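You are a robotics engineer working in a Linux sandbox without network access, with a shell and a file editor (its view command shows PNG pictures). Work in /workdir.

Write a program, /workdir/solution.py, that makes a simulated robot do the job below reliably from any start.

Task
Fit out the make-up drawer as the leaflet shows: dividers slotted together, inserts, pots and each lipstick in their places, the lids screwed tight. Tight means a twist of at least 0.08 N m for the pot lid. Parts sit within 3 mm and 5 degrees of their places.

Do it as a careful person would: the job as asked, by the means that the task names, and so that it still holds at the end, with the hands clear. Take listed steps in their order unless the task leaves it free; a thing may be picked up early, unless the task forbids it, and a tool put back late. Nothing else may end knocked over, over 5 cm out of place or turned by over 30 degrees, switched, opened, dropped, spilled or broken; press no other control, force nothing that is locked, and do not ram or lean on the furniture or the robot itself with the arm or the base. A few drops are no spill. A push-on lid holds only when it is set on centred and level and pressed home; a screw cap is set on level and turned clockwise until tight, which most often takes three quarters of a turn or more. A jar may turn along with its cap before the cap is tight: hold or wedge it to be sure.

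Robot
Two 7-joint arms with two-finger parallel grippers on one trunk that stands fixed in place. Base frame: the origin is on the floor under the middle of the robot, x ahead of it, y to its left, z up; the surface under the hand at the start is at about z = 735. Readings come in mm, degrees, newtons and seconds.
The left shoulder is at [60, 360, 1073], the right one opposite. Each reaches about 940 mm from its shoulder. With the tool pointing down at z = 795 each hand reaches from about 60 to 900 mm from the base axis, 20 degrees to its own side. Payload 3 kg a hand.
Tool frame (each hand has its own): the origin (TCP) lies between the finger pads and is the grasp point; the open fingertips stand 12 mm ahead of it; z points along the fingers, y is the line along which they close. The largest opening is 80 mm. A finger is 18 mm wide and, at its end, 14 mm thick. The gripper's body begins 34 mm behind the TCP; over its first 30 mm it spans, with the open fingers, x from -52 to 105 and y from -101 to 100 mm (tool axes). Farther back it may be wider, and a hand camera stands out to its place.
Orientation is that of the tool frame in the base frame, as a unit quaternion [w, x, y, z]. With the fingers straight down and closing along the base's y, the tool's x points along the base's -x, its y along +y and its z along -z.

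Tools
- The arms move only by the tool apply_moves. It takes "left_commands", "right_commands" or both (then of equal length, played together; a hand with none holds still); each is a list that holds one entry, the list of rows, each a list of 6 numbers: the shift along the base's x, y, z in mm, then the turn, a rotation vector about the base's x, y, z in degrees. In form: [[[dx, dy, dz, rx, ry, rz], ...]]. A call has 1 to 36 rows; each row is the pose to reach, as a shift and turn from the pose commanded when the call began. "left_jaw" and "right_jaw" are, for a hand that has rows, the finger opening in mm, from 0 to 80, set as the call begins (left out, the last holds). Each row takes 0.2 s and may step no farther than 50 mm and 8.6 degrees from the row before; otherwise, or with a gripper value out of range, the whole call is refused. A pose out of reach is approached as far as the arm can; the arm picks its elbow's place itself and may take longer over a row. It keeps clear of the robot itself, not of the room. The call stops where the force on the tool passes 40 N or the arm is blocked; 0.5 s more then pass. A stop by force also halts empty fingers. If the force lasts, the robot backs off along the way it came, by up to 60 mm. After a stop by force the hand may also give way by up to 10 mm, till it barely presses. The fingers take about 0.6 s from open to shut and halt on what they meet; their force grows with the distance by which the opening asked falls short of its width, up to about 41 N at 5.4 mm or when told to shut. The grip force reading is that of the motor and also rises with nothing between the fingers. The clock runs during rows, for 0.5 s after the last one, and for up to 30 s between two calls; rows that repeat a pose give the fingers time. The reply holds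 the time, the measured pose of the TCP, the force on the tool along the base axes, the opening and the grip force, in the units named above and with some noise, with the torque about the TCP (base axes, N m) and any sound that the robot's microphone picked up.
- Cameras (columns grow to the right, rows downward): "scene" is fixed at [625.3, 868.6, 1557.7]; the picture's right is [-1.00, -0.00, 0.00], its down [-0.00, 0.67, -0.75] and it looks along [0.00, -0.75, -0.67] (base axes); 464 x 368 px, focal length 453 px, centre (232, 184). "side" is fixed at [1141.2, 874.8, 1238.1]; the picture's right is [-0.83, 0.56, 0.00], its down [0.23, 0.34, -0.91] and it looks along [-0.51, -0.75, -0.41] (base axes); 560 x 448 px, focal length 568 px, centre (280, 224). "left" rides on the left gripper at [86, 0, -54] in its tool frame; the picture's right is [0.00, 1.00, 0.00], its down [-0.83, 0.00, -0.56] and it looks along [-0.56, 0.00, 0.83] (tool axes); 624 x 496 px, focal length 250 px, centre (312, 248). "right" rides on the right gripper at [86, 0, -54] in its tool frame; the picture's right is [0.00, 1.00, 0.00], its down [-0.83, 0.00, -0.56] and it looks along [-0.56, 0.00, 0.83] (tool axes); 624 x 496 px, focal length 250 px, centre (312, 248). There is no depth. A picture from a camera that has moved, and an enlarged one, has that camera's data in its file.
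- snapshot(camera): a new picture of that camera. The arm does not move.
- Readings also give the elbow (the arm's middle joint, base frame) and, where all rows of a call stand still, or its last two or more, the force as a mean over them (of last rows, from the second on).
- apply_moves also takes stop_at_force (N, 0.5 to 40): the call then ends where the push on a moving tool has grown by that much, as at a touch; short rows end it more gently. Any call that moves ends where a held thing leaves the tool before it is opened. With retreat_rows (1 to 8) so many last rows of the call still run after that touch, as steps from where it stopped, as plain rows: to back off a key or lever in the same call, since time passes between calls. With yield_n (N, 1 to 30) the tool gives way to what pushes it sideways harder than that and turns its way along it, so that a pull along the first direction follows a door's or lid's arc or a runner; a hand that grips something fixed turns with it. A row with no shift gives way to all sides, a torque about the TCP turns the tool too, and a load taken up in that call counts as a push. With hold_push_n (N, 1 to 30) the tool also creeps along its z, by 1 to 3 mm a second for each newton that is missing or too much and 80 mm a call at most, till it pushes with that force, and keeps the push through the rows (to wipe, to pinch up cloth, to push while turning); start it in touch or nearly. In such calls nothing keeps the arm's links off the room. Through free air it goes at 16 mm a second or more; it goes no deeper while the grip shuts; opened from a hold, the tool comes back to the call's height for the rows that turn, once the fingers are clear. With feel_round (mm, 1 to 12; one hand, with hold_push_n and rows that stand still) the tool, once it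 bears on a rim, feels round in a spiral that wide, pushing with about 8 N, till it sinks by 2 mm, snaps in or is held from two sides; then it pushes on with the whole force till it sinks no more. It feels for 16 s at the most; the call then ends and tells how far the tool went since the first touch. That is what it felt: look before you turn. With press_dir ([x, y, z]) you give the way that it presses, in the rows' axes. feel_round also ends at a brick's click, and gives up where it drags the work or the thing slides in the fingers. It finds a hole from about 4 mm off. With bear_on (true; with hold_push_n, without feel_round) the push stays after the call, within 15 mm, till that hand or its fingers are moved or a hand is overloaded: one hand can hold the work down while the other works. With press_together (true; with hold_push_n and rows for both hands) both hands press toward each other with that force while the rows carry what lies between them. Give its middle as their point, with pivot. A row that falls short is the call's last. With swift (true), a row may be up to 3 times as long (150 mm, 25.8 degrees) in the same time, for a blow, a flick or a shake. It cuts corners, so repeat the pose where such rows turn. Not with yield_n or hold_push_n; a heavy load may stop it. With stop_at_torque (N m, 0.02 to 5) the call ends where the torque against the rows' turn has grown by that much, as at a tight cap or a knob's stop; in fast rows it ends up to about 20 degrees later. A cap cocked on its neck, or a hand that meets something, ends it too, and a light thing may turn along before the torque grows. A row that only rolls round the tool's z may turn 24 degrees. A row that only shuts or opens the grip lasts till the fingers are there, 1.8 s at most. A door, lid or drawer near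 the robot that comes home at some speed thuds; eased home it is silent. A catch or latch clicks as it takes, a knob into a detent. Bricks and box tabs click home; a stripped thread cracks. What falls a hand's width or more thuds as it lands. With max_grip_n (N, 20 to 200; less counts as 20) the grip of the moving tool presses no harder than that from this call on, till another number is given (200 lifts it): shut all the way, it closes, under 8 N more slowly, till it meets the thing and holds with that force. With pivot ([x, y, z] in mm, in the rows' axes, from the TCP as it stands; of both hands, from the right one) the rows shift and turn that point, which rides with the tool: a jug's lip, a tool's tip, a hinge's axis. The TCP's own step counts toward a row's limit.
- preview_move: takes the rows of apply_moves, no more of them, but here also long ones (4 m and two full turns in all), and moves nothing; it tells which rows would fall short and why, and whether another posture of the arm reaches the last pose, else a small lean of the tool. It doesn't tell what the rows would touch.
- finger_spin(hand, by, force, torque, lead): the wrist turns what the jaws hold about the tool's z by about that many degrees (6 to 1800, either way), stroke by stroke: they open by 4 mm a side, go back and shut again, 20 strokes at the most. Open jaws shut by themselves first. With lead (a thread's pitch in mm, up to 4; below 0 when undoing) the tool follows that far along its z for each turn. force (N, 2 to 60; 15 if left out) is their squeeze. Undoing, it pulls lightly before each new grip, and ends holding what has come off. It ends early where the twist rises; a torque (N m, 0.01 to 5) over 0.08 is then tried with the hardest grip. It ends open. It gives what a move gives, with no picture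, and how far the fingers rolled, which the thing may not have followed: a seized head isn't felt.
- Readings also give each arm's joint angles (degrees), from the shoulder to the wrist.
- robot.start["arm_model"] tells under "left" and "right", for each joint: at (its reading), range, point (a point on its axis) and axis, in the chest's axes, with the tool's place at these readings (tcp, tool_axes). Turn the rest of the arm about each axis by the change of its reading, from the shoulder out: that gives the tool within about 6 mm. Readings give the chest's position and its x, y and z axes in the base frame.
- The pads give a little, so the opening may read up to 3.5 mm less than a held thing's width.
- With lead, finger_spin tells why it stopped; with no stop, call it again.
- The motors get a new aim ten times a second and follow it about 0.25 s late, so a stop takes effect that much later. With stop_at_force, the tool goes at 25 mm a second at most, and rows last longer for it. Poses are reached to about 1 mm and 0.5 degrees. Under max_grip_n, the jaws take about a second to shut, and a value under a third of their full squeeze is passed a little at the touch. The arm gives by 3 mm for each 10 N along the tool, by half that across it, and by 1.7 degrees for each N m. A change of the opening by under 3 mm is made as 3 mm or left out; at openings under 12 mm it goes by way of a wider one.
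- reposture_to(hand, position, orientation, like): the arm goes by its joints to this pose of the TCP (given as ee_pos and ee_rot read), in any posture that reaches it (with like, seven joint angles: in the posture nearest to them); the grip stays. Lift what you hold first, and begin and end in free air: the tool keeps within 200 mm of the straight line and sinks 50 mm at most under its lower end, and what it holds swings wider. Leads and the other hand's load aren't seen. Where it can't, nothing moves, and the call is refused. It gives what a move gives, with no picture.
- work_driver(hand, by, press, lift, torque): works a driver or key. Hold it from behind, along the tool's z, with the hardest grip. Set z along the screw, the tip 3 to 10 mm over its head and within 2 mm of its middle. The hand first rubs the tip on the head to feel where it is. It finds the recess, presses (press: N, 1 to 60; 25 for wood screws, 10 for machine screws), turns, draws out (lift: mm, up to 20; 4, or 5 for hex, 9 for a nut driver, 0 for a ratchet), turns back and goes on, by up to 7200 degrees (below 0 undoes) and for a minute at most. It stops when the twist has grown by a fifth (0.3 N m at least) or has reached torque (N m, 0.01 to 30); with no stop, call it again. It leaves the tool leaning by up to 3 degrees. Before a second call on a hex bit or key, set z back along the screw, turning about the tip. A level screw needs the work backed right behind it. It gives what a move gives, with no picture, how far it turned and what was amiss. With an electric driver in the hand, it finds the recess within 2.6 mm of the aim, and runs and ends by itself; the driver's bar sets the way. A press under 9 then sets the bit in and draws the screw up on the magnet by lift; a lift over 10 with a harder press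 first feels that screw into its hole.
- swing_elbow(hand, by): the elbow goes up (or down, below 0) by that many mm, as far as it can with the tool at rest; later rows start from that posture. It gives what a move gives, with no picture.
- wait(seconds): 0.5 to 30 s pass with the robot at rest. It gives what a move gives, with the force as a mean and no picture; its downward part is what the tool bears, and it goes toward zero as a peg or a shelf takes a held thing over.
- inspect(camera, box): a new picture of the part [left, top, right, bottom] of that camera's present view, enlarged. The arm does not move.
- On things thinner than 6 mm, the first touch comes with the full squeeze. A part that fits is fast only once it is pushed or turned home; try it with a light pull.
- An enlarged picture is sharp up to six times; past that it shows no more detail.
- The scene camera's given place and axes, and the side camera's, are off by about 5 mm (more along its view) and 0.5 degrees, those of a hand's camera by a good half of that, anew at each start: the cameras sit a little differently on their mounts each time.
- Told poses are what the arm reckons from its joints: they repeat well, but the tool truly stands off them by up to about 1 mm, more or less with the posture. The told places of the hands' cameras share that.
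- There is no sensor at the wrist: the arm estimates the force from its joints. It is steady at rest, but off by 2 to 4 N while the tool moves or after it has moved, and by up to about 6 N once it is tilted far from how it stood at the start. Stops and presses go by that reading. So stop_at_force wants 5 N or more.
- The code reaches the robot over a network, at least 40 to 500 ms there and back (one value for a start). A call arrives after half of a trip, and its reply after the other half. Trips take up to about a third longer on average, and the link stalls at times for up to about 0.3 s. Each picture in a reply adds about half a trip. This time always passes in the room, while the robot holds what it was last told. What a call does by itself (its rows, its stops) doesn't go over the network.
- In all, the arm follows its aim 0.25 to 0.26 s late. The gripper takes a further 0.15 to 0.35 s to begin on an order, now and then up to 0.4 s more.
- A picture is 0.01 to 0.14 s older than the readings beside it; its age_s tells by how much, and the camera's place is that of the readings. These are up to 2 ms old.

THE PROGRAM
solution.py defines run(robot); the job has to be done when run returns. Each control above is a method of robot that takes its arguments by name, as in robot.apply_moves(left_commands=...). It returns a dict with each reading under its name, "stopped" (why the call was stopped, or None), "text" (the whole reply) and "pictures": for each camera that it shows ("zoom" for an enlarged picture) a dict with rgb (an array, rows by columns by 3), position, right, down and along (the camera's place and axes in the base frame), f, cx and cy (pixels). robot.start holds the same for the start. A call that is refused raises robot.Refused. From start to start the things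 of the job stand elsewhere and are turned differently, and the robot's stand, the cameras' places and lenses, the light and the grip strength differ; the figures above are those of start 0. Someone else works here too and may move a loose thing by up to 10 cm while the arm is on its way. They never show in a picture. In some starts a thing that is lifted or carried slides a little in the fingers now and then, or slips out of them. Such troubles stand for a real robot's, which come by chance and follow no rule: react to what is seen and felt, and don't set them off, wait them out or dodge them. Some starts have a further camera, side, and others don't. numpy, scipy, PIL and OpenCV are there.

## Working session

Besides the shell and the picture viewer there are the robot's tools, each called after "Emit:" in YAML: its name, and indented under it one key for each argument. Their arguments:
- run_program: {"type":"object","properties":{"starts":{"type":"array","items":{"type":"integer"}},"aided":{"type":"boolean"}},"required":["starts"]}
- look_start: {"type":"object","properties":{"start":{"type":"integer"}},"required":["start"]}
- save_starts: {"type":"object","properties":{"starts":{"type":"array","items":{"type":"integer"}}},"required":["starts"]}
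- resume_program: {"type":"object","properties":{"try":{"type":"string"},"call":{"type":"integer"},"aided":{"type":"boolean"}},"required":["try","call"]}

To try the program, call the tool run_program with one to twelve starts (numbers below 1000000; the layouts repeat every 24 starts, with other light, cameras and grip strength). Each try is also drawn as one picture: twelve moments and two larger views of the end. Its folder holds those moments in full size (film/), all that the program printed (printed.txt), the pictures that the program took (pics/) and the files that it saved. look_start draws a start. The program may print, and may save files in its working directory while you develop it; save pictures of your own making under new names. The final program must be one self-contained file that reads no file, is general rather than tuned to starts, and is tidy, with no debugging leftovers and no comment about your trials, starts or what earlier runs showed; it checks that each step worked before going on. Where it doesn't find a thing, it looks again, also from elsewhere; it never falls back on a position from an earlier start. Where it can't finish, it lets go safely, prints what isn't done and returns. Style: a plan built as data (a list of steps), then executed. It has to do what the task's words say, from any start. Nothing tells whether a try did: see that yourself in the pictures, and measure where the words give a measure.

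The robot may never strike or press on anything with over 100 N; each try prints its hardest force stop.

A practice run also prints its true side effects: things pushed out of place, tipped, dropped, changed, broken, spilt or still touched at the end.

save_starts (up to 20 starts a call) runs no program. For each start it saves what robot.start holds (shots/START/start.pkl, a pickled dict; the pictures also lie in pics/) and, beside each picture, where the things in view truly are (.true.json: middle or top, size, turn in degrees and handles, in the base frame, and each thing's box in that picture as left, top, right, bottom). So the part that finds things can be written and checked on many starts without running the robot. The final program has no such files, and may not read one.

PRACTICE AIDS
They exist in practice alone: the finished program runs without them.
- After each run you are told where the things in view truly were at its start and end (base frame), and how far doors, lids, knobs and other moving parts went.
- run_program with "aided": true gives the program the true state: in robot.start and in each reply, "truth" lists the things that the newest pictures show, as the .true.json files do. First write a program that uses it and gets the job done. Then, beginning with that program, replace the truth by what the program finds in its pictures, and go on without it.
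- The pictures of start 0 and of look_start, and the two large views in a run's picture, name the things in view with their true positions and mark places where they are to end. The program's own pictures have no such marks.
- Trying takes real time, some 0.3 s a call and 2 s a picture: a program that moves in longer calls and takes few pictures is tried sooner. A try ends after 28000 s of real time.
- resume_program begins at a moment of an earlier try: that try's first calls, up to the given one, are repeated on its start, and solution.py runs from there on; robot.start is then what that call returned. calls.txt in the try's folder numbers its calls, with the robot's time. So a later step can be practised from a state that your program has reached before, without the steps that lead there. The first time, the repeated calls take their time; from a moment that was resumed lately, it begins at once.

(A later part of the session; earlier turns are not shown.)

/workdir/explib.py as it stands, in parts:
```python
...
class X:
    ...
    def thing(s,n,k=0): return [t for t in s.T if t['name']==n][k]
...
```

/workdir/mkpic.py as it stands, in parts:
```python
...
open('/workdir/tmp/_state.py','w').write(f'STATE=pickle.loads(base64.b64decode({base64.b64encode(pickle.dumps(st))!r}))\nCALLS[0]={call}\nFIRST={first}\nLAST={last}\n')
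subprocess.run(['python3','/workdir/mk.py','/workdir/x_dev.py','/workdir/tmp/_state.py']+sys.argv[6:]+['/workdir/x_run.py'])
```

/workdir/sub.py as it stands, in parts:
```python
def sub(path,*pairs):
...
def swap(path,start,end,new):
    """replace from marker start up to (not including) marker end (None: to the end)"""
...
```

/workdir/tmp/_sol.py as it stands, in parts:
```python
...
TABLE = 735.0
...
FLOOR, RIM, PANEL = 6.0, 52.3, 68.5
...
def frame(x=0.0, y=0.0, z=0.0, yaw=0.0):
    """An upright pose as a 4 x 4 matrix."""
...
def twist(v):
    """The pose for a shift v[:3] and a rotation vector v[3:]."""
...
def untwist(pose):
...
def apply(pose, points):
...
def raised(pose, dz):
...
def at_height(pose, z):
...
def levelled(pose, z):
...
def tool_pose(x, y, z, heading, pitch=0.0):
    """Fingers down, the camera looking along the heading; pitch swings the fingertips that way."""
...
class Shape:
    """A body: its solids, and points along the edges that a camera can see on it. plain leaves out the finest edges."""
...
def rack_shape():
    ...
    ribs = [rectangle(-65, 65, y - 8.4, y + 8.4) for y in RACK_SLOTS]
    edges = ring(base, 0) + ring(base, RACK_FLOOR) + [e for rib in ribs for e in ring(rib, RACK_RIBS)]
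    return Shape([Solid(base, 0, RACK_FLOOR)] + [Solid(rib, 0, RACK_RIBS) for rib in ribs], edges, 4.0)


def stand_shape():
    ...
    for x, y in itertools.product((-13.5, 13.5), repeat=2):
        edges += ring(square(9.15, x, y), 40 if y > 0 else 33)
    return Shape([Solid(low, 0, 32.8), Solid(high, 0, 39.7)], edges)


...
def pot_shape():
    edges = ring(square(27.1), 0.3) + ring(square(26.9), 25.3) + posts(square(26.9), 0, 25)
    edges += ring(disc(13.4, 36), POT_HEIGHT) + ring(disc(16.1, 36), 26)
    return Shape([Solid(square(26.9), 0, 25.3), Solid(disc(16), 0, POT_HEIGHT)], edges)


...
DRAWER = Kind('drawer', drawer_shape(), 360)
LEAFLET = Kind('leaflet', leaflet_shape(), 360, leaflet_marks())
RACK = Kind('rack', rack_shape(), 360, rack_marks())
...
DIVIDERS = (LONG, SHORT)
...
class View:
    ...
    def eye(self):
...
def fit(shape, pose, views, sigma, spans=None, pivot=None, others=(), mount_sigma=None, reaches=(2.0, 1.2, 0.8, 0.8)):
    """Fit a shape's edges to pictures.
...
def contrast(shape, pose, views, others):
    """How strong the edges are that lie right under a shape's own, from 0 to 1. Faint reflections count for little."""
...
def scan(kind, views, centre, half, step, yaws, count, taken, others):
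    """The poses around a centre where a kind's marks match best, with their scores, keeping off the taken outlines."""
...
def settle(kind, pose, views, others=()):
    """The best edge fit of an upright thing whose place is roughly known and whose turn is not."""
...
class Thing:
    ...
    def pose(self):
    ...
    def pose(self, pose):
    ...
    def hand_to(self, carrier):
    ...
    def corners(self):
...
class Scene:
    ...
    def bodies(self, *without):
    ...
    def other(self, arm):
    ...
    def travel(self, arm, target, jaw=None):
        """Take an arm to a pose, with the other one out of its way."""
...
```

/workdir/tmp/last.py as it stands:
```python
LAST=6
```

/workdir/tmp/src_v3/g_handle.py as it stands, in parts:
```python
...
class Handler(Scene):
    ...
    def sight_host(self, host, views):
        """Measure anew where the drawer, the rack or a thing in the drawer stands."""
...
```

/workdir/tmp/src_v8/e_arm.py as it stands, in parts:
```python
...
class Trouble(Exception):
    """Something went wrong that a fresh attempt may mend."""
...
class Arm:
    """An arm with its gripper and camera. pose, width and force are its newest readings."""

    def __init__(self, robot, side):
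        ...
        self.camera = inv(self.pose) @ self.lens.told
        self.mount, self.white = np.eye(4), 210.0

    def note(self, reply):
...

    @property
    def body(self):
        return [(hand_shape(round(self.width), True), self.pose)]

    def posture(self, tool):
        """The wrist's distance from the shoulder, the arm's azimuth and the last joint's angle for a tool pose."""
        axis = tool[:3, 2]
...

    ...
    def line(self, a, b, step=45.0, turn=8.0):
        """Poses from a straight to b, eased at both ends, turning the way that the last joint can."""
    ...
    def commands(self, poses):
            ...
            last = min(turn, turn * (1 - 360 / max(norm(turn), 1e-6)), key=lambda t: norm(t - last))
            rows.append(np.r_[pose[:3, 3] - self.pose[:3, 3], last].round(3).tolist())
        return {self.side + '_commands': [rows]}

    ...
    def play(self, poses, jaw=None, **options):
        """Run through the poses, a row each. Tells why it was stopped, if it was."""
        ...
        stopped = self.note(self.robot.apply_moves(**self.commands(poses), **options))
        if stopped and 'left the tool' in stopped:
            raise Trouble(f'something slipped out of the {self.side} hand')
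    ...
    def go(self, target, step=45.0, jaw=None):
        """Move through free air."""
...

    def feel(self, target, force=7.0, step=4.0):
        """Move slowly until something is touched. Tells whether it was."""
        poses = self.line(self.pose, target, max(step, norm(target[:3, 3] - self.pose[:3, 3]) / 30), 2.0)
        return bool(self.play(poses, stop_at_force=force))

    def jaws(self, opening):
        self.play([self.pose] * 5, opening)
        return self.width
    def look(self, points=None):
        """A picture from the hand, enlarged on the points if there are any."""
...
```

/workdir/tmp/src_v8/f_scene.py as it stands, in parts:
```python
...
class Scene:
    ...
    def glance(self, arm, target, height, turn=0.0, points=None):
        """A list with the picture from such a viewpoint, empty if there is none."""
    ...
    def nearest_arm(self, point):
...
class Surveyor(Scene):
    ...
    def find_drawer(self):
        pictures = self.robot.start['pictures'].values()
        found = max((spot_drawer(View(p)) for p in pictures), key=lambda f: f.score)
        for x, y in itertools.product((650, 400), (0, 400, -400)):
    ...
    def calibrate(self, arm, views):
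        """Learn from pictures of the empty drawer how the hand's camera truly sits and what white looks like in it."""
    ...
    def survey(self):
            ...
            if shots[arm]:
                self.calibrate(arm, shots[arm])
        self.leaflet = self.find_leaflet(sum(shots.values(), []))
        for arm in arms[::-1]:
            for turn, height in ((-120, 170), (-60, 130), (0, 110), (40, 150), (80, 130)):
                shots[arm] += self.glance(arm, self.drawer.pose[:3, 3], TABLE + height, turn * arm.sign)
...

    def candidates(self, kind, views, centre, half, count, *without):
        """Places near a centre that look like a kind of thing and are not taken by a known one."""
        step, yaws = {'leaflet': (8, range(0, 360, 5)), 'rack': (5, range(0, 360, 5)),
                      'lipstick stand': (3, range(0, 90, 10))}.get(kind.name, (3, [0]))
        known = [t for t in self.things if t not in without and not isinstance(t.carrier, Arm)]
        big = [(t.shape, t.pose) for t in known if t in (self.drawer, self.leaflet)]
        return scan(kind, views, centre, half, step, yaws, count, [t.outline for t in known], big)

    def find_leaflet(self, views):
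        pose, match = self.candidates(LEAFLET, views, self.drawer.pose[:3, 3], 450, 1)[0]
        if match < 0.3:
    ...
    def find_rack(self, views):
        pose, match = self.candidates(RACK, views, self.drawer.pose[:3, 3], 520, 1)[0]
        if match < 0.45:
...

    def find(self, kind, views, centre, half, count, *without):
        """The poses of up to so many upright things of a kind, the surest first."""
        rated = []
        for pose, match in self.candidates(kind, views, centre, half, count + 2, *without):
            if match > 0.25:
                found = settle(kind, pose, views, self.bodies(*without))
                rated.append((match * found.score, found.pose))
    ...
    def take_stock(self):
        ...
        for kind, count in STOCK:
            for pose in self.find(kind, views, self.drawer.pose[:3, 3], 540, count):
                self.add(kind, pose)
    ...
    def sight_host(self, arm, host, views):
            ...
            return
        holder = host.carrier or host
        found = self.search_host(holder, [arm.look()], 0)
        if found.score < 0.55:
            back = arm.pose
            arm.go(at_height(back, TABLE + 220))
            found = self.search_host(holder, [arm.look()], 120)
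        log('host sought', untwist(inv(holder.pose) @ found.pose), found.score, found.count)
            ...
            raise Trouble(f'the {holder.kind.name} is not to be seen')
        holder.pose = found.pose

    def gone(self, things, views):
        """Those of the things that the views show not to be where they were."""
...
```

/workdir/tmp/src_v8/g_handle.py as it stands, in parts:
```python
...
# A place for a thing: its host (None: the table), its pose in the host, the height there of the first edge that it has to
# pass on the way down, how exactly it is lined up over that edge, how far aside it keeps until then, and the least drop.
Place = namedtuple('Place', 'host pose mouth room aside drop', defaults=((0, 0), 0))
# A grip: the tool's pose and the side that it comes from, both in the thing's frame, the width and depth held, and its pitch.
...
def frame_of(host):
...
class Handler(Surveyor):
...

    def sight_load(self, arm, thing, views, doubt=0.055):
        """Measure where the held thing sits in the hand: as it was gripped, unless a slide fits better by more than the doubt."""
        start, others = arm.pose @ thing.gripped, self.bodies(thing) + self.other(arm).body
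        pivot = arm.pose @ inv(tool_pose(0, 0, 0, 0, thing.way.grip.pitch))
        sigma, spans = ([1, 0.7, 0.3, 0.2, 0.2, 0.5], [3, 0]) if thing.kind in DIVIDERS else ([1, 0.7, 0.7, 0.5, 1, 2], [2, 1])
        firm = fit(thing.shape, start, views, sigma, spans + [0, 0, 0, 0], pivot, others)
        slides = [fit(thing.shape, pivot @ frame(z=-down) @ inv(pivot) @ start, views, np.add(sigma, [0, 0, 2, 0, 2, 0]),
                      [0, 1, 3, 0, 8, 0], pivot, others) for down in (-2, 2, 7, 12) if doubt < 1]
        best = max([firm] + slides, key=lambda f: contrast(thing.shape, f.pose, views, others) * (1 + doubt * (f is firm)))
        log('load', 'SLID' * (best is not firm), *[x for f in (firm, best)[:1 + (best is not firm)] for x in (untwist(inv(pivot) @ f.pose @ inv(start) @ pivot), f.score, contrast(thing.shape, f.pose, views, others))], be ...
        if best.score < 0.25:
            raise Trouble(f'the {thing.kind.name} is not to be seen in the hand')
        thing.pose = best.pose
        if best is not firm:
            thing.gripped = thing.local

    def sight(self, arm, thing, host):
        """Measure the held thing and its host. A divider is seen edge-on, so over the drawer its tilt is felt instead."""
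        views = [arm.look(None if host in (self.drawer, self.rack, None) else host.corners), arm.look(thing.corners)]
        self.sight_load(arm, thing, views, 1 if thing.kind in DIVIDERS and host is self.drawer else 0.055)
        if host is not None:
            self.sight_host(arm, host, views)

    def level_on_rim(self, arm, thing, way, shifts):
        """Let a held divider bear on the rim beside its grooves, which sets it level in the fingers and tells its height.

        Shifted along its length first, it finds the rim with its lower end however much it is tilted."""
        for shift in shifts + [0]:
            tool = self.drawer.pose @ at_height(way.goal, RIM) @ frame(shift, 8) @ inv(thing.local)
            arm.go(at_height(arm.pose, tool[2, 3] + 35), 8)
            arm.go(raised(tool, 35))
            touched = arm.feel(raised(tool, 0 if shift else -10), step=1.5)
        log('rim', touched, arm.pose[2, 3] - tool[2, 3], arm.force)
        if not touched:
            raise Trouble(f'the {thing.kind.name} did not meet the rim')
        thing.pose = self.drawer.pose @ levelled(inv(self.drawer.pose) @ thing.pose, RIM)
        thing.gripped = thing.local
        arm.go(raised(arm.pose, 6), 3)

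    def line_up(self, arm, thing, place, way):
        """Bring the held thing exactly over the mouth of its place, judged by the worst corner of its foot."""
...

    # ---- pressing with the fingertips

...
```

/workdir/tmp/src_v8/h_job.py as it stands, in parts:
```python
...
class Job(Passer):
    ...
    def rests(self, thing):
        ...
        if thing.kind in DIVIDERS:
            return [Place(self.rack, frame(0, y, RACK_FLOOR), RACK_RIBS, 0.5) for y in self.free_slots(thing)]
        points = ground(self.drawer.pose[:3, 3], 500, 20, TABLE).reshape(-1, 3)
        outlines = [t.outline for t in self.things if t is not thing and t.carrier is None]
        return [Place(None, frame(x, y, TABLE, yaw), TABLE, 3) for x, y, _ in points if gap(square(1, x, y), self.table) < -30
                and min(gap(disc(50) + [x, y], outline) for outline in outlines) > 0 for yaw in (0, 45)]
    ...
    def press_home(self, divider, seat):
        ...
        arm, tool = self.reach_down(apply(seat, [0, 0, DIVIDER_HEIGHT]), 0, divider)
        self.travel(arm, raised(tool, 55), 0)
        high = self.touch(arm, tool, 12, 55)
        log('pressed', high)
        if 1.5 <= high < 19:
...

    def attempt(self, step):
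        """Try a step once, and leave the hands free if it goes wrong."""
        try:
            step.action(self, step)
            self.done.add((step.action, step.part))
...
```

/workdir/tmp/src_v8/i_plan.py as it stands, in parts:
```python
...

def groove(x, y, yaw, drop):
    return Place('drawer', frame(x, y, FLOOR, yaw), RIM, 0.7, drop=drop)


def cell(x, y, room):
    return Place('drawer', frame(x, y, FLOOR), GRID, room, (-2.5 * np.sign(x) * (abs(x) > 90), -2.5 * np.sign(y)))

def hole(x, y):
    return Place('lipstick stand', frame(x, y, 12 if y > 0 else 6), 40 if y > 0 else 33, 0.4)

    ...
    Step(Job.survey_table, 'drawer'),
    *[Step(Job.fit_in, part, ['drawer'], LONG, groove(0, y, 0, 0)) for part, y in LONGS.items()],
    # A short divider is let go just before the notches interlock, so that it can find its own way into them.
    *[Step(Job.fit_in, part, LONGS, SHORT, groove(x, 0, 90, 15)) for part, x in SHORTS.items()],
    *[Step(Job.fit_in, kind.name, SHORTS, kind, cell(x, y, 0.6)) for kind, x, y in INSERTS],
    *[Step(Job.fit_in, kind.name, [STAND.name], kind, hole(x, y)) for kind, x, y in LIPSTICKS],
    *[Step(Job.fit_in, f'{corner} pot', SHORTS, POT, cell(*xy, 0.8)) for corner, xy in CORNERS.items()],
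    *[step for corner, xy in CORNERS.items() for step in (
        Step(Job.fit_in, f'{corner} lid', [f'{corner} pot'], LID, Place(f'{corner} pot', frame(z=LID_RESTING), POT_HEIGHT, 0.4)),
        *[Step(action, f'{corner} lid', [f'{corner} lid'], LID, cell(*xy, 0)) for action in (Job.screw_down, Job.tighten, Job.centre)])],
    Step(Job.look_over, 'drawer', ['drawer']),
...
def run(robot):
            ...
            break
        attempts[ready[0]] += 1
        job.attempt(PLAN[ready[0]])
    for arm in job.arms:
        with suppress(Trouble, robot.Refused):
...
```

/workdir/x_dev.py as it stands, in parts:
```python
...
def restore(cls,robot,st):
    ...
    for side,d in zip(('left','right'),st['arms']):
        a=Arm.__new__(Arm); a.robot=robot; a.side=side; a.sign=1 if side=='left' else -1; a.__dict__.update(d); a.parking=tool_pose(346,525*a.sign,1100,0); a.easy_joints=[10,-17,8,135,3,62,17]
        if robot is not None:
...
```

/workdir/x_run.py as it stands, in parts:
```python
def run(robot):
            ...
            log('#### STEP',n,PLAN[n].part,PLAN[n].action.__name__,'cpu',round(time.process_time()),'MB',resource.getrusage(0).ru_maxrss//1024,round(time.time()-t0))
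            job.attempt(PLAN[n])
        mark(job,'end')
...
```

```bash
cd /workdir && for d in runs/04[5-7]_start*; do awk -v d=$d '/#### STEP/{s=$4" "$5" "$6" "$7} /SLID|RETRY|left the tool/{print d, s, $0}' $d/log.txt; done | sed 's/runs\///; s/  */ /g' | cut -c1-200 | grep -v "047_start24" | head -70
```

```text
045_start15 9 red lipstick fit_in [376/143] load SLID [ 0.66 -0.46 0.31 -0.28 0.73 1.12] 0.82 [ 0.93 -0.49 0.42 -0.24 1.65 0.89] 0.91 100 16.4
045_start15 11 black lipstick fit_in [437/169] load SLID [ 0.12 -0.26 0.27 0.14 0.72 0.02] 0.77 [ 0.54 -0.27 0.35 0.13 1.8 -0. ] 0.93 74 16.4
045_start16 9 red lipstick fit_in [340/126] load SLID [-0.11 -0.58 0.16 0.04 0.08 -0.4 ] 0.84 [-0.76 -0.62 0.27 0.06 -0.72 -0.67] 0.93 118 16.2
045_start16 11 black lipstick fit_in [416/164] load SLID [ 0.43 -0.62 0.17 0.02 0.35 -0.17] 0.76 [ 0.65 -0.58 -4.12 0.04 -1.77 0.05] 0.93 74 16.5
045_start16 11 black lipstick fit_in [419/166] load SLID [-0.17 -0.02 -0.03 0.04 0.06 -0.01] 0.86 [ 0.28 -0.05 4.45 -0.09 3.93 -0.62] 0.96 74 16.5
045_start16 11 black lipstick fit_in [425/170] load SLID [-0.25 -0.04 0.12 -0.1 -0. -0.31] 0.81 [ 0.89 0.03 -4.11 0.02 -0.13 0.06] 0.93 69 16.2
045_start16 11 black lipstick fit_in [428/172] load SLID [ 0.62 -0. 0.88 0.03 0.27 -0.44] 0.74 [-0.38 -0.34 3.71 0.05 2.9 -1.53] 0.99 101 16.2
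045_start16 11 black lipstick fit_in [430/172] RETRY
045_start16 11 black lipstick fit_in [433/174] load SLID [-0.29 0. 0.23 -0.25 -0.59 -1.43] 0.86 [ 0.43 -0.17 -3.66 0.15 -2.05 -0.92] 0.95 111 16.2
045_start16 11 black lipstick fit_in [439/178] load SLID [ 0.2 -0.02 0.14 -0.02 0.54 0.11] 0.87 [-0.06 0.07 3.61 -0.32 2.33 -0.89] 0.95 103 16.2
045_start16 11 black lipstick fit_in [442/180] load SLID [-0.29 0.07 0.18 -0.06 -0.46 -0.32] 0.85 [ 0.52 0.1 -3.65 0.01 -1.96 0.19] 0.95 93 16.2
045_start16 11 black lipstick fit_in [445/182] load SLID [ 0.27 -0.07 0. -0.01 0.32 -1.05] 0.91 [-0.13 -0.02 3.56 -0.1 2.09 -0.27] 0.99 97 16.2
045_start16 11 black lipstick fit_in [450/184] RETRY
045_start16 11 black lipstick fit_in [453/186] load SLID [-0.2 0.03 0.13 0.02 -0.36 -0.32] 0.88 [ 0.4 -0.02 -3.65 0.03 -2.41 -0.96] 0.96 113 16.2
045_start16 17 back left lid [650/266] RETRY
045_start16 17 back left lid [660/272] RETRY
045_start17 1 back long divider [95/30] load SLID [-2.05 0.71 0.05 0.17 -0.1 0.36] 0.74 [-0.55 0.67 1.04 0.16 -5.07 0.33] 0.9 152 3.6
045_start17 1 back long divider [95/30] RETRY
045_start17 1 back long divider [107/38] load SLID [-1.23 -0.3 0.03 0.25 0.06 -0.28] 0.86 [-0.14 -0.3 0.26 0.25 -2.51 -0.31] 0.96 276 3.6
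045_start17 5 right short divider [244/90] load SLID [ 0.06 0.29 0.06 0.13 0.06 -0.07] 0.86 [-0.03 0.28 0.67 0.05 0.09 -0.07] 0.96 218 3.6
045_start17 12 blue lipstick fit_in [441/172] load SLID [ 0.06 0.23 0.06 -0.2 0.77 -0.11] 0.88 [-0.69 0.3 0.22 -0.29 -0.92 0.01] 0.97 126 16.7
045_start18 1 back long divider [101/34] load SLID [-0.95 0.57 0.3 0.18 0.05 0.13] 0.82 [-0.48 0.67 4.28 0.11 2.69 0.14] 0.94 173 3.5
045_start18 1 back long divider [102/34] RETRY
045_start18 1 back long divider [117/43] RETRY
045_start18 1 back long divider [120/45] load SLID [ 0.15 0.38 0.41 0.1 -0.45 0.4 ] 0.69 [ 0.31 0.32 -1.12 0.13 -6.69 0.31] 0.88 323 3.5
045_start18 1 back long divider [126/48] RETRY
045_start18 1 back long divider [129/50] load SLID [ 0.75 -0.12 -0.23 0.05 -0.06 -0.02] 0.72 [ 0.26 -0.29 -4.07 0.13 -7.26 -0.23] 0.83 284 3.5
045_start18 4 middle short divider [264/110] load SLID [-1.47 0.42 0.08 0.32 0.03 -0.11] 0.9 [-0.28 0.35 -2.29 0.3 1.44 -0.14] 0.98 239 3.5
046_start19 3 left short divider [183/66] load SLID [-0.92 0.18 0.02 0.09 -0. 0.25] 0.81 0.63 [-0.07 0.09 3.9 0.12 4.07 0.22] 0.99 0.66 112 3.5
046_start19 3 left short divider [183/66] RETRY
046_start19 3 left short divider [186/68] load SLID [ 0.55 -0.15 -0.03 0.01 0.12 0.01] 0.92 0.67 [ 0.38 -0.34 -4.16 0.1 1.31 -0.13] 0.98 0.68 228 3.5
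046_start19 3 left short divider [193/73] load SLID [-0.22 0.22 0.02 0.04 0.01 0.06] 0.82 0.62 [ 0.47 0.06 1.51 0.01 7.05 -0.11] 0.93 0.67 126 3.5
046_start19 3 left short divider [193/73] RETRY
046_start19 3 left short divider [196/75] load SLID [-0.09 -0.05 0.01 0.04 0.07 -0.11] 1. 0.71 [-0.18 -0.11 -2.21 0.08 0.71 -0.14] 1. 0.72 246 3.5
046_start19 25 front left lid [855/318] load SLID [-2.26 -0.35 1.2 0.01 -2.24 -0.12] 0.8 0.45 [-1.07 -0.39 1.48 0.01 0.67 -0.09] 0.96 0.55 101 38.4
046_start30 2 front long divider [150/54] load SLID [-0.08 -0.17 -0.16 0.12 0.06 0.03] 0.76 0.56 [ 0.55 -0.16 0.32 0.1 4.75 0.09] 0.98 0.66 186 3.3
046_start30 2 front long divider [150/54] RETRY
046_start30 2 front long divider [153/56] load SLID [ 0.1 -0.03 -0.19 0.1 -0.03 0.01] 0.97 0.64 [ 0.1 -0.03 -0.23 0.1 -0.04 0.01] 0.97 0.64 374 3.3
046_start30 15 front left pot [557/229] load SLID [-2.44 -0.18 -1.21 0.15 -1.46 0.01] 0.76 0.6 [-0.5 -0.08 -4.34 0.13 -0.33 -0.01] 0.98 0.68 414 30.4
046_start31 2 front long divider [138/48] load SLID [-0.03 0.03 -0.02 0.15 -0.03 0.12] 0.88 0.57 [-1.21 0.16 5.67 0.09 -6.73 0.27] 0.9 0.64 132 3.5
046_start31 2 front long divider [138/48] RETRY
046_start31 2 front long divider [149/55] RETRY
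046_start31 2 front long divider [152/57] load SLID [ 0.41 -0.11 0.62 0.16 0.12 -0.19] 0.92 0.61 [ 0.45 -0.14 -2.89 0.29 -3.22 -0.16] 0.97 0.63 264 3.5
046_start31 2 front long divider [166/66] RETRY
046_start31 2 front long divider [169/68] load SLID [-1.2 0. -0.25 0.17 -0.05 -0.03] 0.93 0.64 [-0.03 -0. -1.43 0.2 0.35 -0.03] 1. 0.65 272 3.5
046_start31 2 front long divider [189/81] load SLID [-0.89 0.01 -0.05 0.09 -0. 0.04] 0.82 0.6 [0.31 0.01 1.09 0.07 1.53 0.04] 0.95 0.66 134 3.5
046_start31 2 front long divider [190/81] RETRY
047_start21 4 middle short divider [219/79] load SLID [-1.67 -0.25 -0.02 -0.01 -0.01 -0.03] 0.9 0.62 [-1.31 -0.18 -7.38 0.01 8.24 0.05] 0.94 0.68 114 3.3
047_start21 11 black lipstick fit_in [440/162] stopped: stopped in row 6 (left hand): the held thing left the tool; the commanded pose is now the measured one
047_start22 1 back long divider [125/44] load SLID [-2.24 0.41 0.23 -0.01 -0.12 -0.03] 0.72 0.49 [-2.07 0.39 1.66 -0.01 -4.13 -0.09] 0.87 0.57 134 3.6
047_start22 1 back long divider [125/44] RETRY
047_start22 1 back long divider [135/51] load SLID [ 0.86 0.07 0.32 -0.01 -0.2 0.09] 0.85 0.51 [ 0.02 0.09 -0.68 -0.02 -2.94 0.04] 0.88 0.58 131 3.6
047_start22 1 back long divider [135/51] RETRY
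047_start22 1 back long divider [143/57] load SLID [-0.56 -0.04 0.13 -0.03 0.02 0.03] 0.82 0.5 [-0.02 -0.03 -0.12 -0.02 -0.15 0.02] 0.83 0.54 264 3.6
047_start22 1 back long divider [145/58] load SLID [ 0.82 -0.02 0.24 -0.01 -0.03 -0.05] 0.81 0.48 [ 0.68 -0.01 -0.38 -0.02 -3.07 -0.07] 0.9 0.54 128 3.6
047_start22 1 back long divider [145/58] RETRY
047_start22 3 left short divider [208/82] load SLID [-1.78 0.49 0.09 -0.01 -0.09 -0.13] 0.85 0.59 [-1.13 0.48 1.32 -0.01 0.35 -0.11] 0.9 0.63 192 3.6
047_start22 4 middle short divider [238/92] load SLID [-1.38 0.5 0.06 -0.02 0.02 -0.05] 0.84 0.54 [-0.47 0.51 1.77 -0.02 -1.85 -0.04] 0.88 0.58 182 3.6
047_start22 4 middle short divider [242/94] load SLID [-0.18 0.03 0.02 -0. -0.04 -0.02] 0.92 0.62 [-0.94 0.06 -1.08 -0.03 1.4 0.04] 0.92 0.66 181 3.6
047_start22 4 middle short divider [248/97] RETRY
047_start22 4 middle short divider [251/99] load SLID [ 0.86 -0.14 -0.06 -0.04 -0.17 0.12] 0.84 0.62 [ 1.17 -0.06 -2.68 -0.05 -7.7 -0.04] 0.99 0.71 147 3.6
047_start22 25 front left lid [915/349] load SLID [-0.93 0.64 1.24 -0.11 -2.71 -0.1 ] 0.83 0.48 [-0.22 0.52 1.61 0.07 0.76 -0.02] 0.97 0.54 107 39.
047_start23 1 back long divider [104/36] load SLID [-1.55 0.19 0.21 -0.02 -0.28 0.06] 0.78 0.55 [-0.68 0.06 -0.08 -0.16 -2.49 -0.06] 0.95 0.6 162 3.5
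047_start23 2 front long divider [137/48] load SLID [ 0.01 0.08 -0.24 -0.12 0.03 -0.02] 0.71 0.52 [ 0.56 0.14 0.65 -0.12 3.16 -0.05] 0.87 0.6 180 3.5
047_start23 2 front long divider [137/48] RETRY
047_start23 2 front long divider [140/50] load SLID [ 0.01 -0.05 -0.05 -0.26 0.07 0.05] 0.86 0.53 [-0.5 -0.05 -0.43 -0.34 1.88 0.09] 0.96 0.56 368 3.5
047_start23 9 red lipstick fit_in [361/141] stopped: stopped in row 6 (left hand): the held thing left the tool; the commanded pose is now the measured one
047_start23 9 red lipstick fit_in [387/149] load SLID [-0.75 -0.16 -0.6 0.01 0.99 -0.29] 0.91 0.63 [-0.67 -0.16 -0.48 0.06 2.47 -0.26] 0.83 0.63 184 16.3
047_start23 9 red lipstick fit_in [556/173] load SLID [-1.21 1.05 -0.26 -0.04 -0.82 -0.35] 0.54 0.3 [ 2.66 -0.17 -7.08 0.06 -9.89 -0.17] 0.74 0.56 165 16.3
047_start23 9 red lipstick fit_in [611/181] load SLID [ 0.45 0.08 -0.28 -0.1 -0.66 -0.17] 0.91 0.68 [ 0.77 0.06 -0.56 -0.1 -0.94 -0.17] 0.9 0.68 120 16.6
```

```bash
cd /workdir && python3 - <<'EOF'
from sub import *
sub('e_arm.py',
'''    """An arm with its gripper and camera. pose, width and force are its newest readings."""
''','''    """An arm with its gripper and camera. pose and width are its newest readings.

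    Each move ends a little beside the place that was asked for. stray tells by how much, from the mean over the last moves."""
''',
'''        self.mount, self.white = np.eye(4), 210.0
''','''        self.mount, self.white, self.stray, self.moves = np.eye(4), 210.0, np.zeros(3), 0
''',
'''    @property
    def body(self):''','''    @property
    def aim(self):
        return frame(*-self.stray) @ self.pose

    @property
    def body(self):''',
"np.r_[pose[:3, 3] - self.pose[:3, 3], last]","np.r_[pose[:3, 3] - self.aim[:3, 3], last]",
'''        if stopped and 'left the tool' in stopped:''','''        stray = self.pose[:3, 3] - poses[-1][:3, 3]
        self.moves = 1 if stopped or norm(stray) > 1.6 else min(self.moves + 1, 6)
        self.stray = stray * (1 - 1 / self.moves)
        if stopped and 'left the tool' in stopped:''',
'''    def feel(self, target, force=7.0, step=4.0):
        """Move slowly until something is touched. Tells whether it was."""
        poses = self.line(self.pose, target, max(step, norm(target[:3, 3] - self.pose[:3, 3]) / 30), 2.0)
''','''    def feel(self, target, force=7.0, step=4.0, start=None):
        """Move slowly until something is touched. Tells whether it was."""
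        poses = self.line(self.aim if start is None else start, target, max(step, norm(target[:3, 3] - self.pose[:3, 3]) / 30), 2.0)
''',
"self.play([self.pose] * 5, opening)","self.play([self.aim] * 5, opening)")
swap('g_handle.py','    def sight_load(','    # ---- pressing with','''    def sight_load(self, arm, thing, views, doubt=0.055):
        """Measure where the held thing sits in the hand: as it was gripped, unless a slide fits better by more than the doubt."""
        start, others = arm.pose @ thing.gripped, self.bodies(thing) + self.other(arm).body
        pivot = arm.pose @ inv(tool_pose(0, 0, 0, 0, thing.way.grip.pitch))
        sigma, spans = ([0, 0.7, 0.3, 0.2, 0.2, 0.5], None) if thing.kind in DIVIDERS else ([1, 0.7, 0.7, 0.5, 1, 2], [2, 1, 0, 0, 0, 0])
        firm = fit(thing.shape, start, views, sigma, spans, pivot, others)
        slides = [fit(thing.shape, pivot @ frame(z=-down) @ inv(pivot) @ start, views, np.maximum(sigma, [1, 0, 2.5, 0, 2.5, 0]),
                      [0, 1, 3, 0, 8, 0], pivot, others) for down in (-2, 2, 7, 12) if doubt < 1]
        best = max([firm] + slides, key=lambda f: contrast(thing.shape, f.pose, views, others) * (1 + doubt * (f is firm)))
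        log('load', 'SLID' * (best is not firm), *[x for f in (firm, best)[:1 + (best is not firm)] for x in (untwist(inv(pivot) @ f.pose @ inv(start) @ pivot), f.score, contrast(thing.shape, f.pose, views, others))], best.count, arm.width)
        if best.score < 0.25:
            raise Trouble(f'the {thing.kind.name} is not to be seen in the hand')
        thing.pose = best.pose
        if best is not firm:
            thing.gripped = thing.local

    def sight(self, arm, thing, host, doubt=0.055):
        """Measure the held thing and its host. Gives the pictures."""
        views = [arm.look(None if host in (self.drawer, self.rack, None) else host.corners), arm.look(thing.corners)]
        self.sight_load(arm, thing, views, doubt)
        if host is not None:
            self.sight_host(arm, host, views)
        return views

    def line_up(self, arm, thing, place, way):
        """Tell whether the held thing is right over the mouth of its place; if it is not, move it there."""
        goal, foot = frame_of(place.host) @ at_height(way.goal, place.mouth + 2.5), thing.shape.corners[thing.shape.corners[:, 2] < 1]
        off = thing.pose[:3, 3] - goal[:3, 3]
        skew = abs(apply(inv(goal) @ frame(*-off) @ thing.pose, foot) - foot).max(0)
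        log('miss', skew, untwist(inv(goal) @ thing.pose), arm.stray, arm.moves)
        if norm(off) < 1.3 and (skew < [0.35, 0.35, 1]).all():
            return True
        # The arm cannot turn by less than half a degree, so a fine turn is made by way of a wider one.
        turn = untwist(goal @ inv(thing.pose))[3:]
        tool, wide = (twist([*goal[:3, 3], *by]) @ frame(*-thing.pose[:3, 3]) @ arm.pose for by in (turn, turn + [0, 0, 2 * (norm(turn) < 0.6)]))
        if (skew < [0.35, 0.35, 1]).all():
            tool = wide = frame(*-off) @ arm.pose
        arm.play(arm.line(arm.pose, raised(wide, 5), 3, 2)[-28:] + [raised(tool, dz) for dz in (4, 2.5, 1, 0)], stop_at_force=7)
        return False

    def lower(self, arm, thing, place, way):
        """Lower the lined-up thing into its place. Tells whether it went all the way in."""
        seat = raised(frame_of(place.host) @ way.goal, way.drop)
        tool = frame(*seat[:3, 3] - thing.pose[:3, 3]) @ arm.pose
        arm.feel(raised(tool, -3 * (way.drop == 0)), step=1.5, start=at_height(tool, arm.pose[2, 3]))
        log('down', thing.pose[2, 3] - seat[2, 3], untwist(inv(seat) @ thing.pose), arm.force)
        return thing.pose[2, 3] < seat[2, 3] + (5 if thing.kind in DIVIDERS else 2.5)

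    def set_in(self, arm, thing, place, way, gate):
        """Bring a held thing down beside the walls to the mouth of its place, and lower it into that."""
        self.sight(arm, thing, place.host)
        arm.go(at_height(frame_of(place.host) @ gate, thing.pose[2, 3]) @ inv(thing.local))
        if arm.feel(frame_of(place.host) @ gate @ inv(thing.local)):
            raise Trouble(f'the {thing.kind.name} met something on its way down')
        for again in (False, True, True, True):
            for count in range(6):
                self.sight(arm, thing, place.host, 0 if again and not count else 0.055)
                if self.line_up(arm, thing, place, way):
                    break
            start = arm.pose
            if self.lower(arm, thing, place, way):
                return
            log('RETRY')
            arm.go(raised(start, 3), 4)
        raise Trouble(f'the {thing.kind.name} did not go in')

    def sight_groove(self, divider, seat, views):
        """Turn the drawer about the far one of two grooves till the near one, which the camera sees best, fits exactly."""
        end = divider.shape.size[0] / 2 * np.sign(apply(inv(divider.pose), views[0].eye)[0])
        sides = Shape(DRAWER.shape.solids, [apply(seat, [(0.97 * end, y, 0), (end, y, 0)]) for y in (-2.35, 2.35)], 0.1)
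        found = fit(sides, self.drawer.pose, views, [0, 0, 0, 0, 0, 1], None, self.drawer.pose @ seat @ frame(-end),
                    self.bodies(self.drawer), reaches=(1.5, 1, 0.8))
        log('groove', untwist(inv(self.drawer.pose @ seat @ frame(end)) @ found.pose @ seat @ frame(end)), found.score, found.count)
        if found.score > 0.7:
            self.drawer.pose = found.pose

    def slot_in(self, arm, divider, place, way, gate):
        """Lower a held divider into its grooves. Its tilt cannot be seen, so it is first set level on the rim beside them."""
        self.sight(arm, divider, self.drawer, 1)
        tool = self.drawer.pose @ at_height(gate, RIM) @ inv(divider.local)
        arm.go(raised(tool, 35))
        if not arm.feel(raised(tool, -10), step=1.5):
            raise Trouble(f'the {divider.kind.name} did not meet the rim')
        log('rim', arm.pose[2, 3] - tool[2, 3], arm.force)
        divider.pose = self.drawer.pose @ levelled(inv(self.drawer.pose) @ divider.pose, RIM)
        divider.gripped = divider.local
        arm.go(raised(arm.pose, 6), 3)
        self.sight_groove(divider, at_height(way.goal, RIM), self.sight(arm, divider, self.drawer, 1))
        for _ in range(10):
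            if self.line_up(arm, divider, place, way):
                break
        start = arm.pose
        if not self.lower(arm, divider, place, way):
            log('RETRY')
            arm.go(raised(start, 60), 8)
            raise Trouble(f'the {divider.kind.name} did not go in')

    def put(self, thing, place, way):
        arm, grooves = way.arm, thing.kind in DIVIDERS and place.host is self.drawer
        gate = frame(*place.aside) @ at_height(way.goal, place.mouth + 2.5)
        above = frame_of(place.host) @ gate
        self.travel(arm, at_height(above, max(TABLE + 72, above[2, 3] + 20 + 12 * grooves)) @ inv(thing.local))
        if place.host and place.host.carrier:
            self.sight_host(arm, place.host.carrier, [arm.look()])
        (self.slot_in if grooves else self.set_in)(arm, thing, place, way, gate)
        thing.hand_to(place.host)
        thing.local, thing.failed_grips = way.goal, []
        arm.jaws(way.release)
        arm.go(raised(arm.pose, thing.kind.hold.depths[0] + 35), 8)

''')
sub('g_handle.py',
'''# pass on the way down, how exactly it is lined up over that edge, how far aside it keeps until then, and the least drop.
Place = namedtuple('Place', 'host pose mouth room aside drop', defaults=((0, 0), 0))''',
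'''# pass on the way down, how far aside it keeps until then, and the least drop.
Place = namedtuple('Place', 'host pose mouth aside drop', defaults=((0, 0), 0))''')
sub('h_job.py',"RACK_RIBS, 0.5)","RACK_RIBS)","TABLE, 3) for x","TABLE) for x")
sub('i_plan.py',"RIM, 0.7, drop=drop)","RIM, apply(frame(yaw=yaw), [0, 8, 0])[:2], drop)","def cell(x, y, room):","def cell(x, y):","GRID, room, (","GRID, (","else 33, 0.4)","else 33)","cell(x, y, 0.6)","cell(x, y)","cell(*xy, 0.8)","cell(*xy)","POT_HEIGHT, 0.4)","POT_HEIGHT)","cell(*xy, 0)","cell(*xy)")
EOF
grep -n "force" src/*.py | grep -v "log(" | cut -c1-160; grep -n "arm.pose" src/g_handle.py src/h_job.py | grep -v "log(" | cut -c1-170
```

```text
src/0_head.py:3:Lengths are in mm, angles in degrees, forces in newtons. Poses are 4 x 4 matrices in the base frame.
src/e_arm.py:35:        self.force = np.array(reply[self.side + '_wrist_force'])
src/e_arm.py:137:    def feel(self, target, force=7.0, step=4.0, start=None):
src/e_arm.py:140:        return bool(self.play(poses, stop_at_force=force))
src/g_handle.py:257:        arm.play(arm.line(arm.pose, raised(wide, 5), 3, 2)[-28:] + [raised(tool, dz) for dz in (4, 2.5, 1, 0)], stop_at_force=7)
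src/g_handle.py:343:    def touch(self, arm, tool, force=6, above=4):
src/g_handle.py:346:        if not arm.feel(raised(tool, -8 - force / 3), force, 1.5):
src/h_job.py:64:        arm.play([pose @ grip for pose in path + path[-1:]], stop_at_force=15)
src/g_handle.py:99:                strain = arm.strain_below(start @ grip.pose) + (arm.pose[2, 3] > HIGH)
src/g_handle.py:182:            short = norm(arm.pose[:3, 3] - tool_at(thing.pose, grip)[:3, 3])
src/g_handle.py:212:        stood, thing.origin = tilt_of(thing.pose) < 1, (way.arm, way.arm.pose)
src/g_handle.py:214:        way.arm.go(raised(way.arm.pose, 25), 8)
src/g_handle.py:222:        start, others = arm.pose @ thing.gripped, self.bodies(thing) + self.other(arm).body
src/g_handle.py:223:        pivot = arm.pose @ inv(tool_pose(0, 0, 0, 0, thing.way.grip.pitch))
src/g_handle.py:254:        tool, wide = (twist([*goal[:3, 3], *by]) @ frame(*-thing.pose[:3, 3]) @ arm.pose for by in (turn, turn + [0, 0, 2 * (norm(turn) < 0.6)]))
src/g_handle.py:256:            tool = wide = frame(*-off) @ arm.pose
src/g_handle.py:257:        arm.play(arm.line(arm.pose, raised(wide, 5), 3, 2)[-28:] + [raised(tool, dz) for dz in (4, 2.5, 1, 0)], stop_at_force=7)
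src/g_handle.py:263:        tool = frame(*seat[:3, 3] - thing.pose[:3, 3]) @ arm.pose
src/g_handle.py:264:        arm.feel(raised(tool, -3 * (way.drop == 0)), step=1.5, start=at_height(tool, arm.pose[2, 3]))
src/g_handle.py:279:            start = arm.pose
src/g_handle.py:306:        arm.go(raised(arm.pose, 6), 3)
src/g_handle.py:311:        start = arm.pose
src/g_handle.py:328:        arm.go(raised(arm.pose, thing.kind.hold.depths[0] + 35), 8)
src/g_handle.py:336:            tool = pressing(point, heading_of(arm.pose) + turn, pitch)
src/g_handle.py:337:            options.append((arm.strain_below(tool) + abs(pitch) / 7 + abs(wrap(turn)) / 90 + 2 * (arm.pose[2, 3] > HIGH), arm, tool))
src/g_handle.py:348:        return arm.pose[2, 3] - tool[2, 3]
src/g_handle.py:352:        touch, down = inv(frame(*centre)) @ arm.pose, dict(hold_push_n=push, press_dir=[0, 0, -1])
src/g_handle.py:353:        arm.play([arm.pose] * 6, **down)
src/g_handle.py:358:            arm.play([at_height(row, arm.pose[2, 3]) for row in part], **down)
src/g_handle.py:360:        arm.play([raised(arm.pose, dz) for dz in (4, 12, 22, 32, 32)])
src/h_job.py:63:        arm, grip = way.arm, inv(start) @ way.arm.pose
src/h_job.py:65:        self.rack.pose = levelled(arm.pose @ inv(grip), TABLE)
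src/h_job.py:67:        arm.go(raised(arm.pose, 90), 15)
src/h_job.py:158:        arm = min(self.arms, key=lambda arm: norm(arm.pose[:3, 3] - seat[:3, 3]))
src/h_job.py:161:        if norm(arm.pose[:3, 3] - seat[:3, 3]) > 120:
src/h_job.py:187:        for pitch, arm in itertools.product((0, 7, -7, 14, -14, 17, 20), sorted(self.arms, key=lambda arm: arm.pose[2, 3] > HIGH)):
src/h_job.py:233:                    arm.go(raised(arm.pose, 30), 10)
src/h_job.py:300:                        arm.feel(raised(arm.pose, TABLE - 3 - thing.corners[:, 2].min()))
src/h_job.py:304:            if arm.pose[2, 3] < TABLE + 140:
src/h_job.py:305:                arm.play(arm.line(arm.pose, at_height(arm.pose, TABLE + 150), 12))
```

```bash
cd /workdir && python3 - <<'EOF'
from sub import *
swap('g_handle.py','    def line_up(','    def lower(','''    def line_up(self, arm, thing, place, way):
        """Tell whether the held thing is right over the mouth of its place; if it is not, move it there."""
        goal = frame_of(place.host) @ at_height(way.goal, place.mouth + 2.5)
        turn = untwist(goal @ inv(thing.pose))[3:]
        log('miss', untwist(inv(goal) @ thing.pose), arm.stray, arm.moves)
        if norm(turn) < 0.7 and abs(np.radians(turn[2])) * thing.shape.size[0] < 0.7:
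            if norm(goal[:3, 3] - thing.pose[:3, 3]) < 1.3:
                return True
            turn *= 0
        # The arm cannot turn by less than half a degree, so a fine turn is made by way of a wider one.
        tool, wide = (twist([*goal[:3, 3], *by]) @ frame(*-thing.pose[:3, 3]) @ arm.pose
                      for by in (turn, turn + [0, 0, 2 * (0 < norm(turn) < 0.7)]))
        arm.play(arm.line(arm.pose, raised(wide, 5), 3, 2)[-28:] + [raised(tool, dz) for dz in (4, 2.5, 1, 0)], stop_at_force=7)
        return False

''')
sub('i_plan.py','''def groove(x, y, yaw, drop):
    return Place('drawer', frame(x, y, FLOOR, yaw), RIM, apply(frame(yaw=yaw), [0, 8, 0])[:2], drop)
''','''def grooves(x, y, yaw, aside, drop=0):
    return Place('drawer', frame(x, y, FLOOR, yaw), RIM, aside, drop)
''',"groove(0, y, 0, 0)","grooves(0, y, 0, (0, 8))","groove(x, 0, 90, 15)","grooves(x, 0, 90, (8, 0), 15)")
sub('g_handle.py',"arm.go(raised(arm.pose, 6), 3)","arm.go(raised(arm.aim, 6), 3)","arm.go(raised(arm.pose, thing.kind.hold.depths[0] + 35), 8)","arm.go(raised(arm.aim, thing.kind.hold.depths[0] + 35), 8)")
sub('/workdir/x_dev.py',"a.easy_joints=[10,-17,8,135,3,62,17]","a.easy_joints=[10,-17,8,135,3,62,17]; a.stray=np.zeros(3); a.moves=0")
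EOF
awk -F'[][/]' '$2<=75' runs/051_start18/log.txt | sed 's/  */ /g' | cut -c1-160 | head -30; grep -n "TROUBLE" runs/051_start18/log.txt | head; python3 show.py 051_start18 0.5 none 0 1 2 3 4 5 6 7 8 9 10 11 12 13 14 2>&1 | tail -1
```

```text
[2/0] == mark s0
[2/0] #### STEP 0 drawer survey_table cpu 1 MB 104 1
[10/2] short right [ 0.11 -0.34 0.23] [-3. 1.1 0.1]
[74/22] TROUBLE drawer the right camera does not make out the drawer
[74/22] #### STEP 0 drawer survey_table cpu 6 MB 245 45
4:[74/22] TROUBLE drawer the right camera does not make out the drawer
15:[123/34] TROUBLE drawer the right camera does not make out the drawer
18:[163/46] TROUBLE drawer the right camera does not make out the drawer
21:[203/58] TROUBLE drawer the right camera does not make out the drawer
24:[243/70] TROUBLE drawer the right camera does not make out the drawer
28:[284/82] TROUBLE drawer the right camera does not make out the drawer
32:[325/94] TROUBLE drawer the right camera does not make out the drawer
35:[365/106] TROUBLE drawer the right camera does not make out the drawer
```

```bash
cd /workdir && python3 - <<'EOF'
from sub import *
sub('f_scene.py',
"        pictures = self.robot.start['pictures'].values()\n","        pictures = [self.robot.snapshot(camera=name)['pictures'][name] for name in self.robot.start['pictures']]\n",
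'''                self.calibrate(arm, shots[arm])
        return sum(shots.values(), [])
''','''                self.calibrate(arm, shots[arm])
        self.check_drawer()
        return sum(shots.values(), [])
''',
'''        holder = host.carrier or host
        found = self.search_host(holder, [arm.look()], 0)
        if found.score < 0.55:
            back = arm.pose
            arm.go(at_height(back, TABLE + 220))
''','''        holder, back = host.carrier or host, arm.pose
        found = self.search_host(holder, [arm.look()], 0)
        if found.score < 0.55:
            arm.go(at_height(back, max(back[2, 3], TABLE + 220)))
''',
'''        holder.pose = found.pose

    def gone(''','''        before, holder.pose = holder.pose, found.pose
        if norm(holder.corners - apply(before, holder.shape.corners), axis=1).max() > 12:
            raise Trouble(f'the {holder.kind.name} has moved')
        arm.go(back)

    def check_drawer(self):
        middle = self.drawer.pose[:3, 3]
        arm = self.nearest_arm(middle)
        self.sight_host(arm, self.drawer, self.glance(arm, middle, TABLE + 200))

    def gone(''',
"def candidates(self, kind, views, centre, half, count, *without):","def candidates(self, kind, views, half, count):",
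'"""Places near a centre that look like','"""Places around the drawer that look like',
"known = [t for t in self.things if t not in without and not isinstance(t.carrier, Arm)]\n        big = [(t.shape, t.pose) for t in known if t in (self.drawer, self.leaflet)]\n        return scan(kind, views, centre, half, step, yaws, count, [t.outline for t in known], big)",
"big = [(t.shape, t.pose) for t in self.things if t in (self.drawer, self.leaflet)]\n        return scan(kind, views, self.drawer.pose[:3, 3], half, step, yaws, count, [t.outline for t in self.things], big)",
"self.candidates(LEAFLET, views, self.drawer.pose[:3, 3], 450, 1)","self.candidates(LEAFLET, views, 450, 1)",
"self.candidates(RACK, views, self.drawer.pose[:3, 3], 520, 1)","self.candidates(RACK, views, 520, 1)",
"def find(self, kind, views, centre, half, count, *without):","def find(self, kind, views, count):",
"self.candidates(kind, views, centre, half, count + 2, *without)","self.candidates(kind, views, 540, count + 2)",
"settle(kind, pose, views, self.bodies(*without))","settle(kind, pose, views, self.bodies())",
"self.find(kind, views, self.drawer.pose[:3, 3], 540, count)","self.find(kind, views, count)")
sub('h_job.py','''        self.travel(arm, raised(tool, 55), 0)
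''','''        self.travel(arm, raised(tool, 55), 0)
        self.sight_host(arm, self.drawer, [arm.look()])
''',
'''    def attempt(self, step):
        """Try a step once, and leave the hands free if it goes wrong."""
        try:
''','''    def attempt(self, step, again):
        """Try a step once, and leave the hands free if it goes wrong."""
        try:
            if again and self.parts:
                self.check_drawer()
''')
sub('i_plan.py','''        attempts[ready[0]] += 1
        job.attempt(PLAN[ready[0]])
''','''        job.attempt(PLAN[ready[0]], attempts[ready[0]] > 0)
        attempts[ready[0]] += 1
''')
sub('/workdir/x_run.py',"job.attempt(PLAN[n])","job.attempt(PLAN[n],attempts[n]>1)")
EOF
grep -n "attempt\|def " x_slip.py | head -20; python3 mk.py x_dev.py tmp/last.py x_run.py
```

```text
4:def play(self,poses,jaw=None,**o):
20:_attempt=Job.attempt
21:def attempt(self,step):
24:    _attempt(self,step)
25:Job.attempt=attempt
2317 lines
```

```bash
cd /workdir && sed -i 's/^def attempt(self,step):/def attempt(self,step,again):/; s/_attempt(self,step)/_attempt(self,step,again)/' x_slip.py && cat x_slip.py
```

```text
# emulated slips: SLIPS = {step: [rows until the jaws let go, ...]}
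ARMED=[]; RNG=np.random.default_rng(globals().get('SEED',0)); KICK=globals().get('KICK',1)
_play=Arm.play
def play(self,poses,jaw=None,**o):
    held=SCENE[0] and SCENE[0].load(self)
    if held and ARMED and not o and jaw is None and tilt_of(held.pose)<5:
        n=ARMED[0]
        if len(poses)<=n: ARMED[0]-=len(poses)
        else:
            ARMED.pop(0); poses=list(poses)
            if n: _play(self,poses[:n])
            h=SCENE[0].clearance(apply(held.pose,held.shape.points),held); k=KICK*np.clip((h-5)/25,0,1)
            d=twist(RNG.uniform(-1,1,6)*k*[6,9,0,20,4 if held.kind in DIVIDERS else 20,6])
            if k>0: _play(self,self.line(self.pose,self.pose@d)); poses=[p@d for p in poses]
            log('EMULATED SLIP',held.kind.name,'at height',held.corners[:,2].min()-TABLE,untwist(d))
            try: _play(self,(poses[n:]+poses[-1:]*3)[:3],self.width+6)
            finally: raise Trouble('emulated slip')
    return _play(self,poses,jaw,**o)
Arm.play=play
_attempt=Job.attempt
def attempt(self,step,again):
    n=[i for i,s in enumerate(PLAN) if s is step][0]
    if n in SLIPS: ARMED[:]=SLIPS.pop(n)
    _attempt(self,step,again)
Job.attempt=attempt
```

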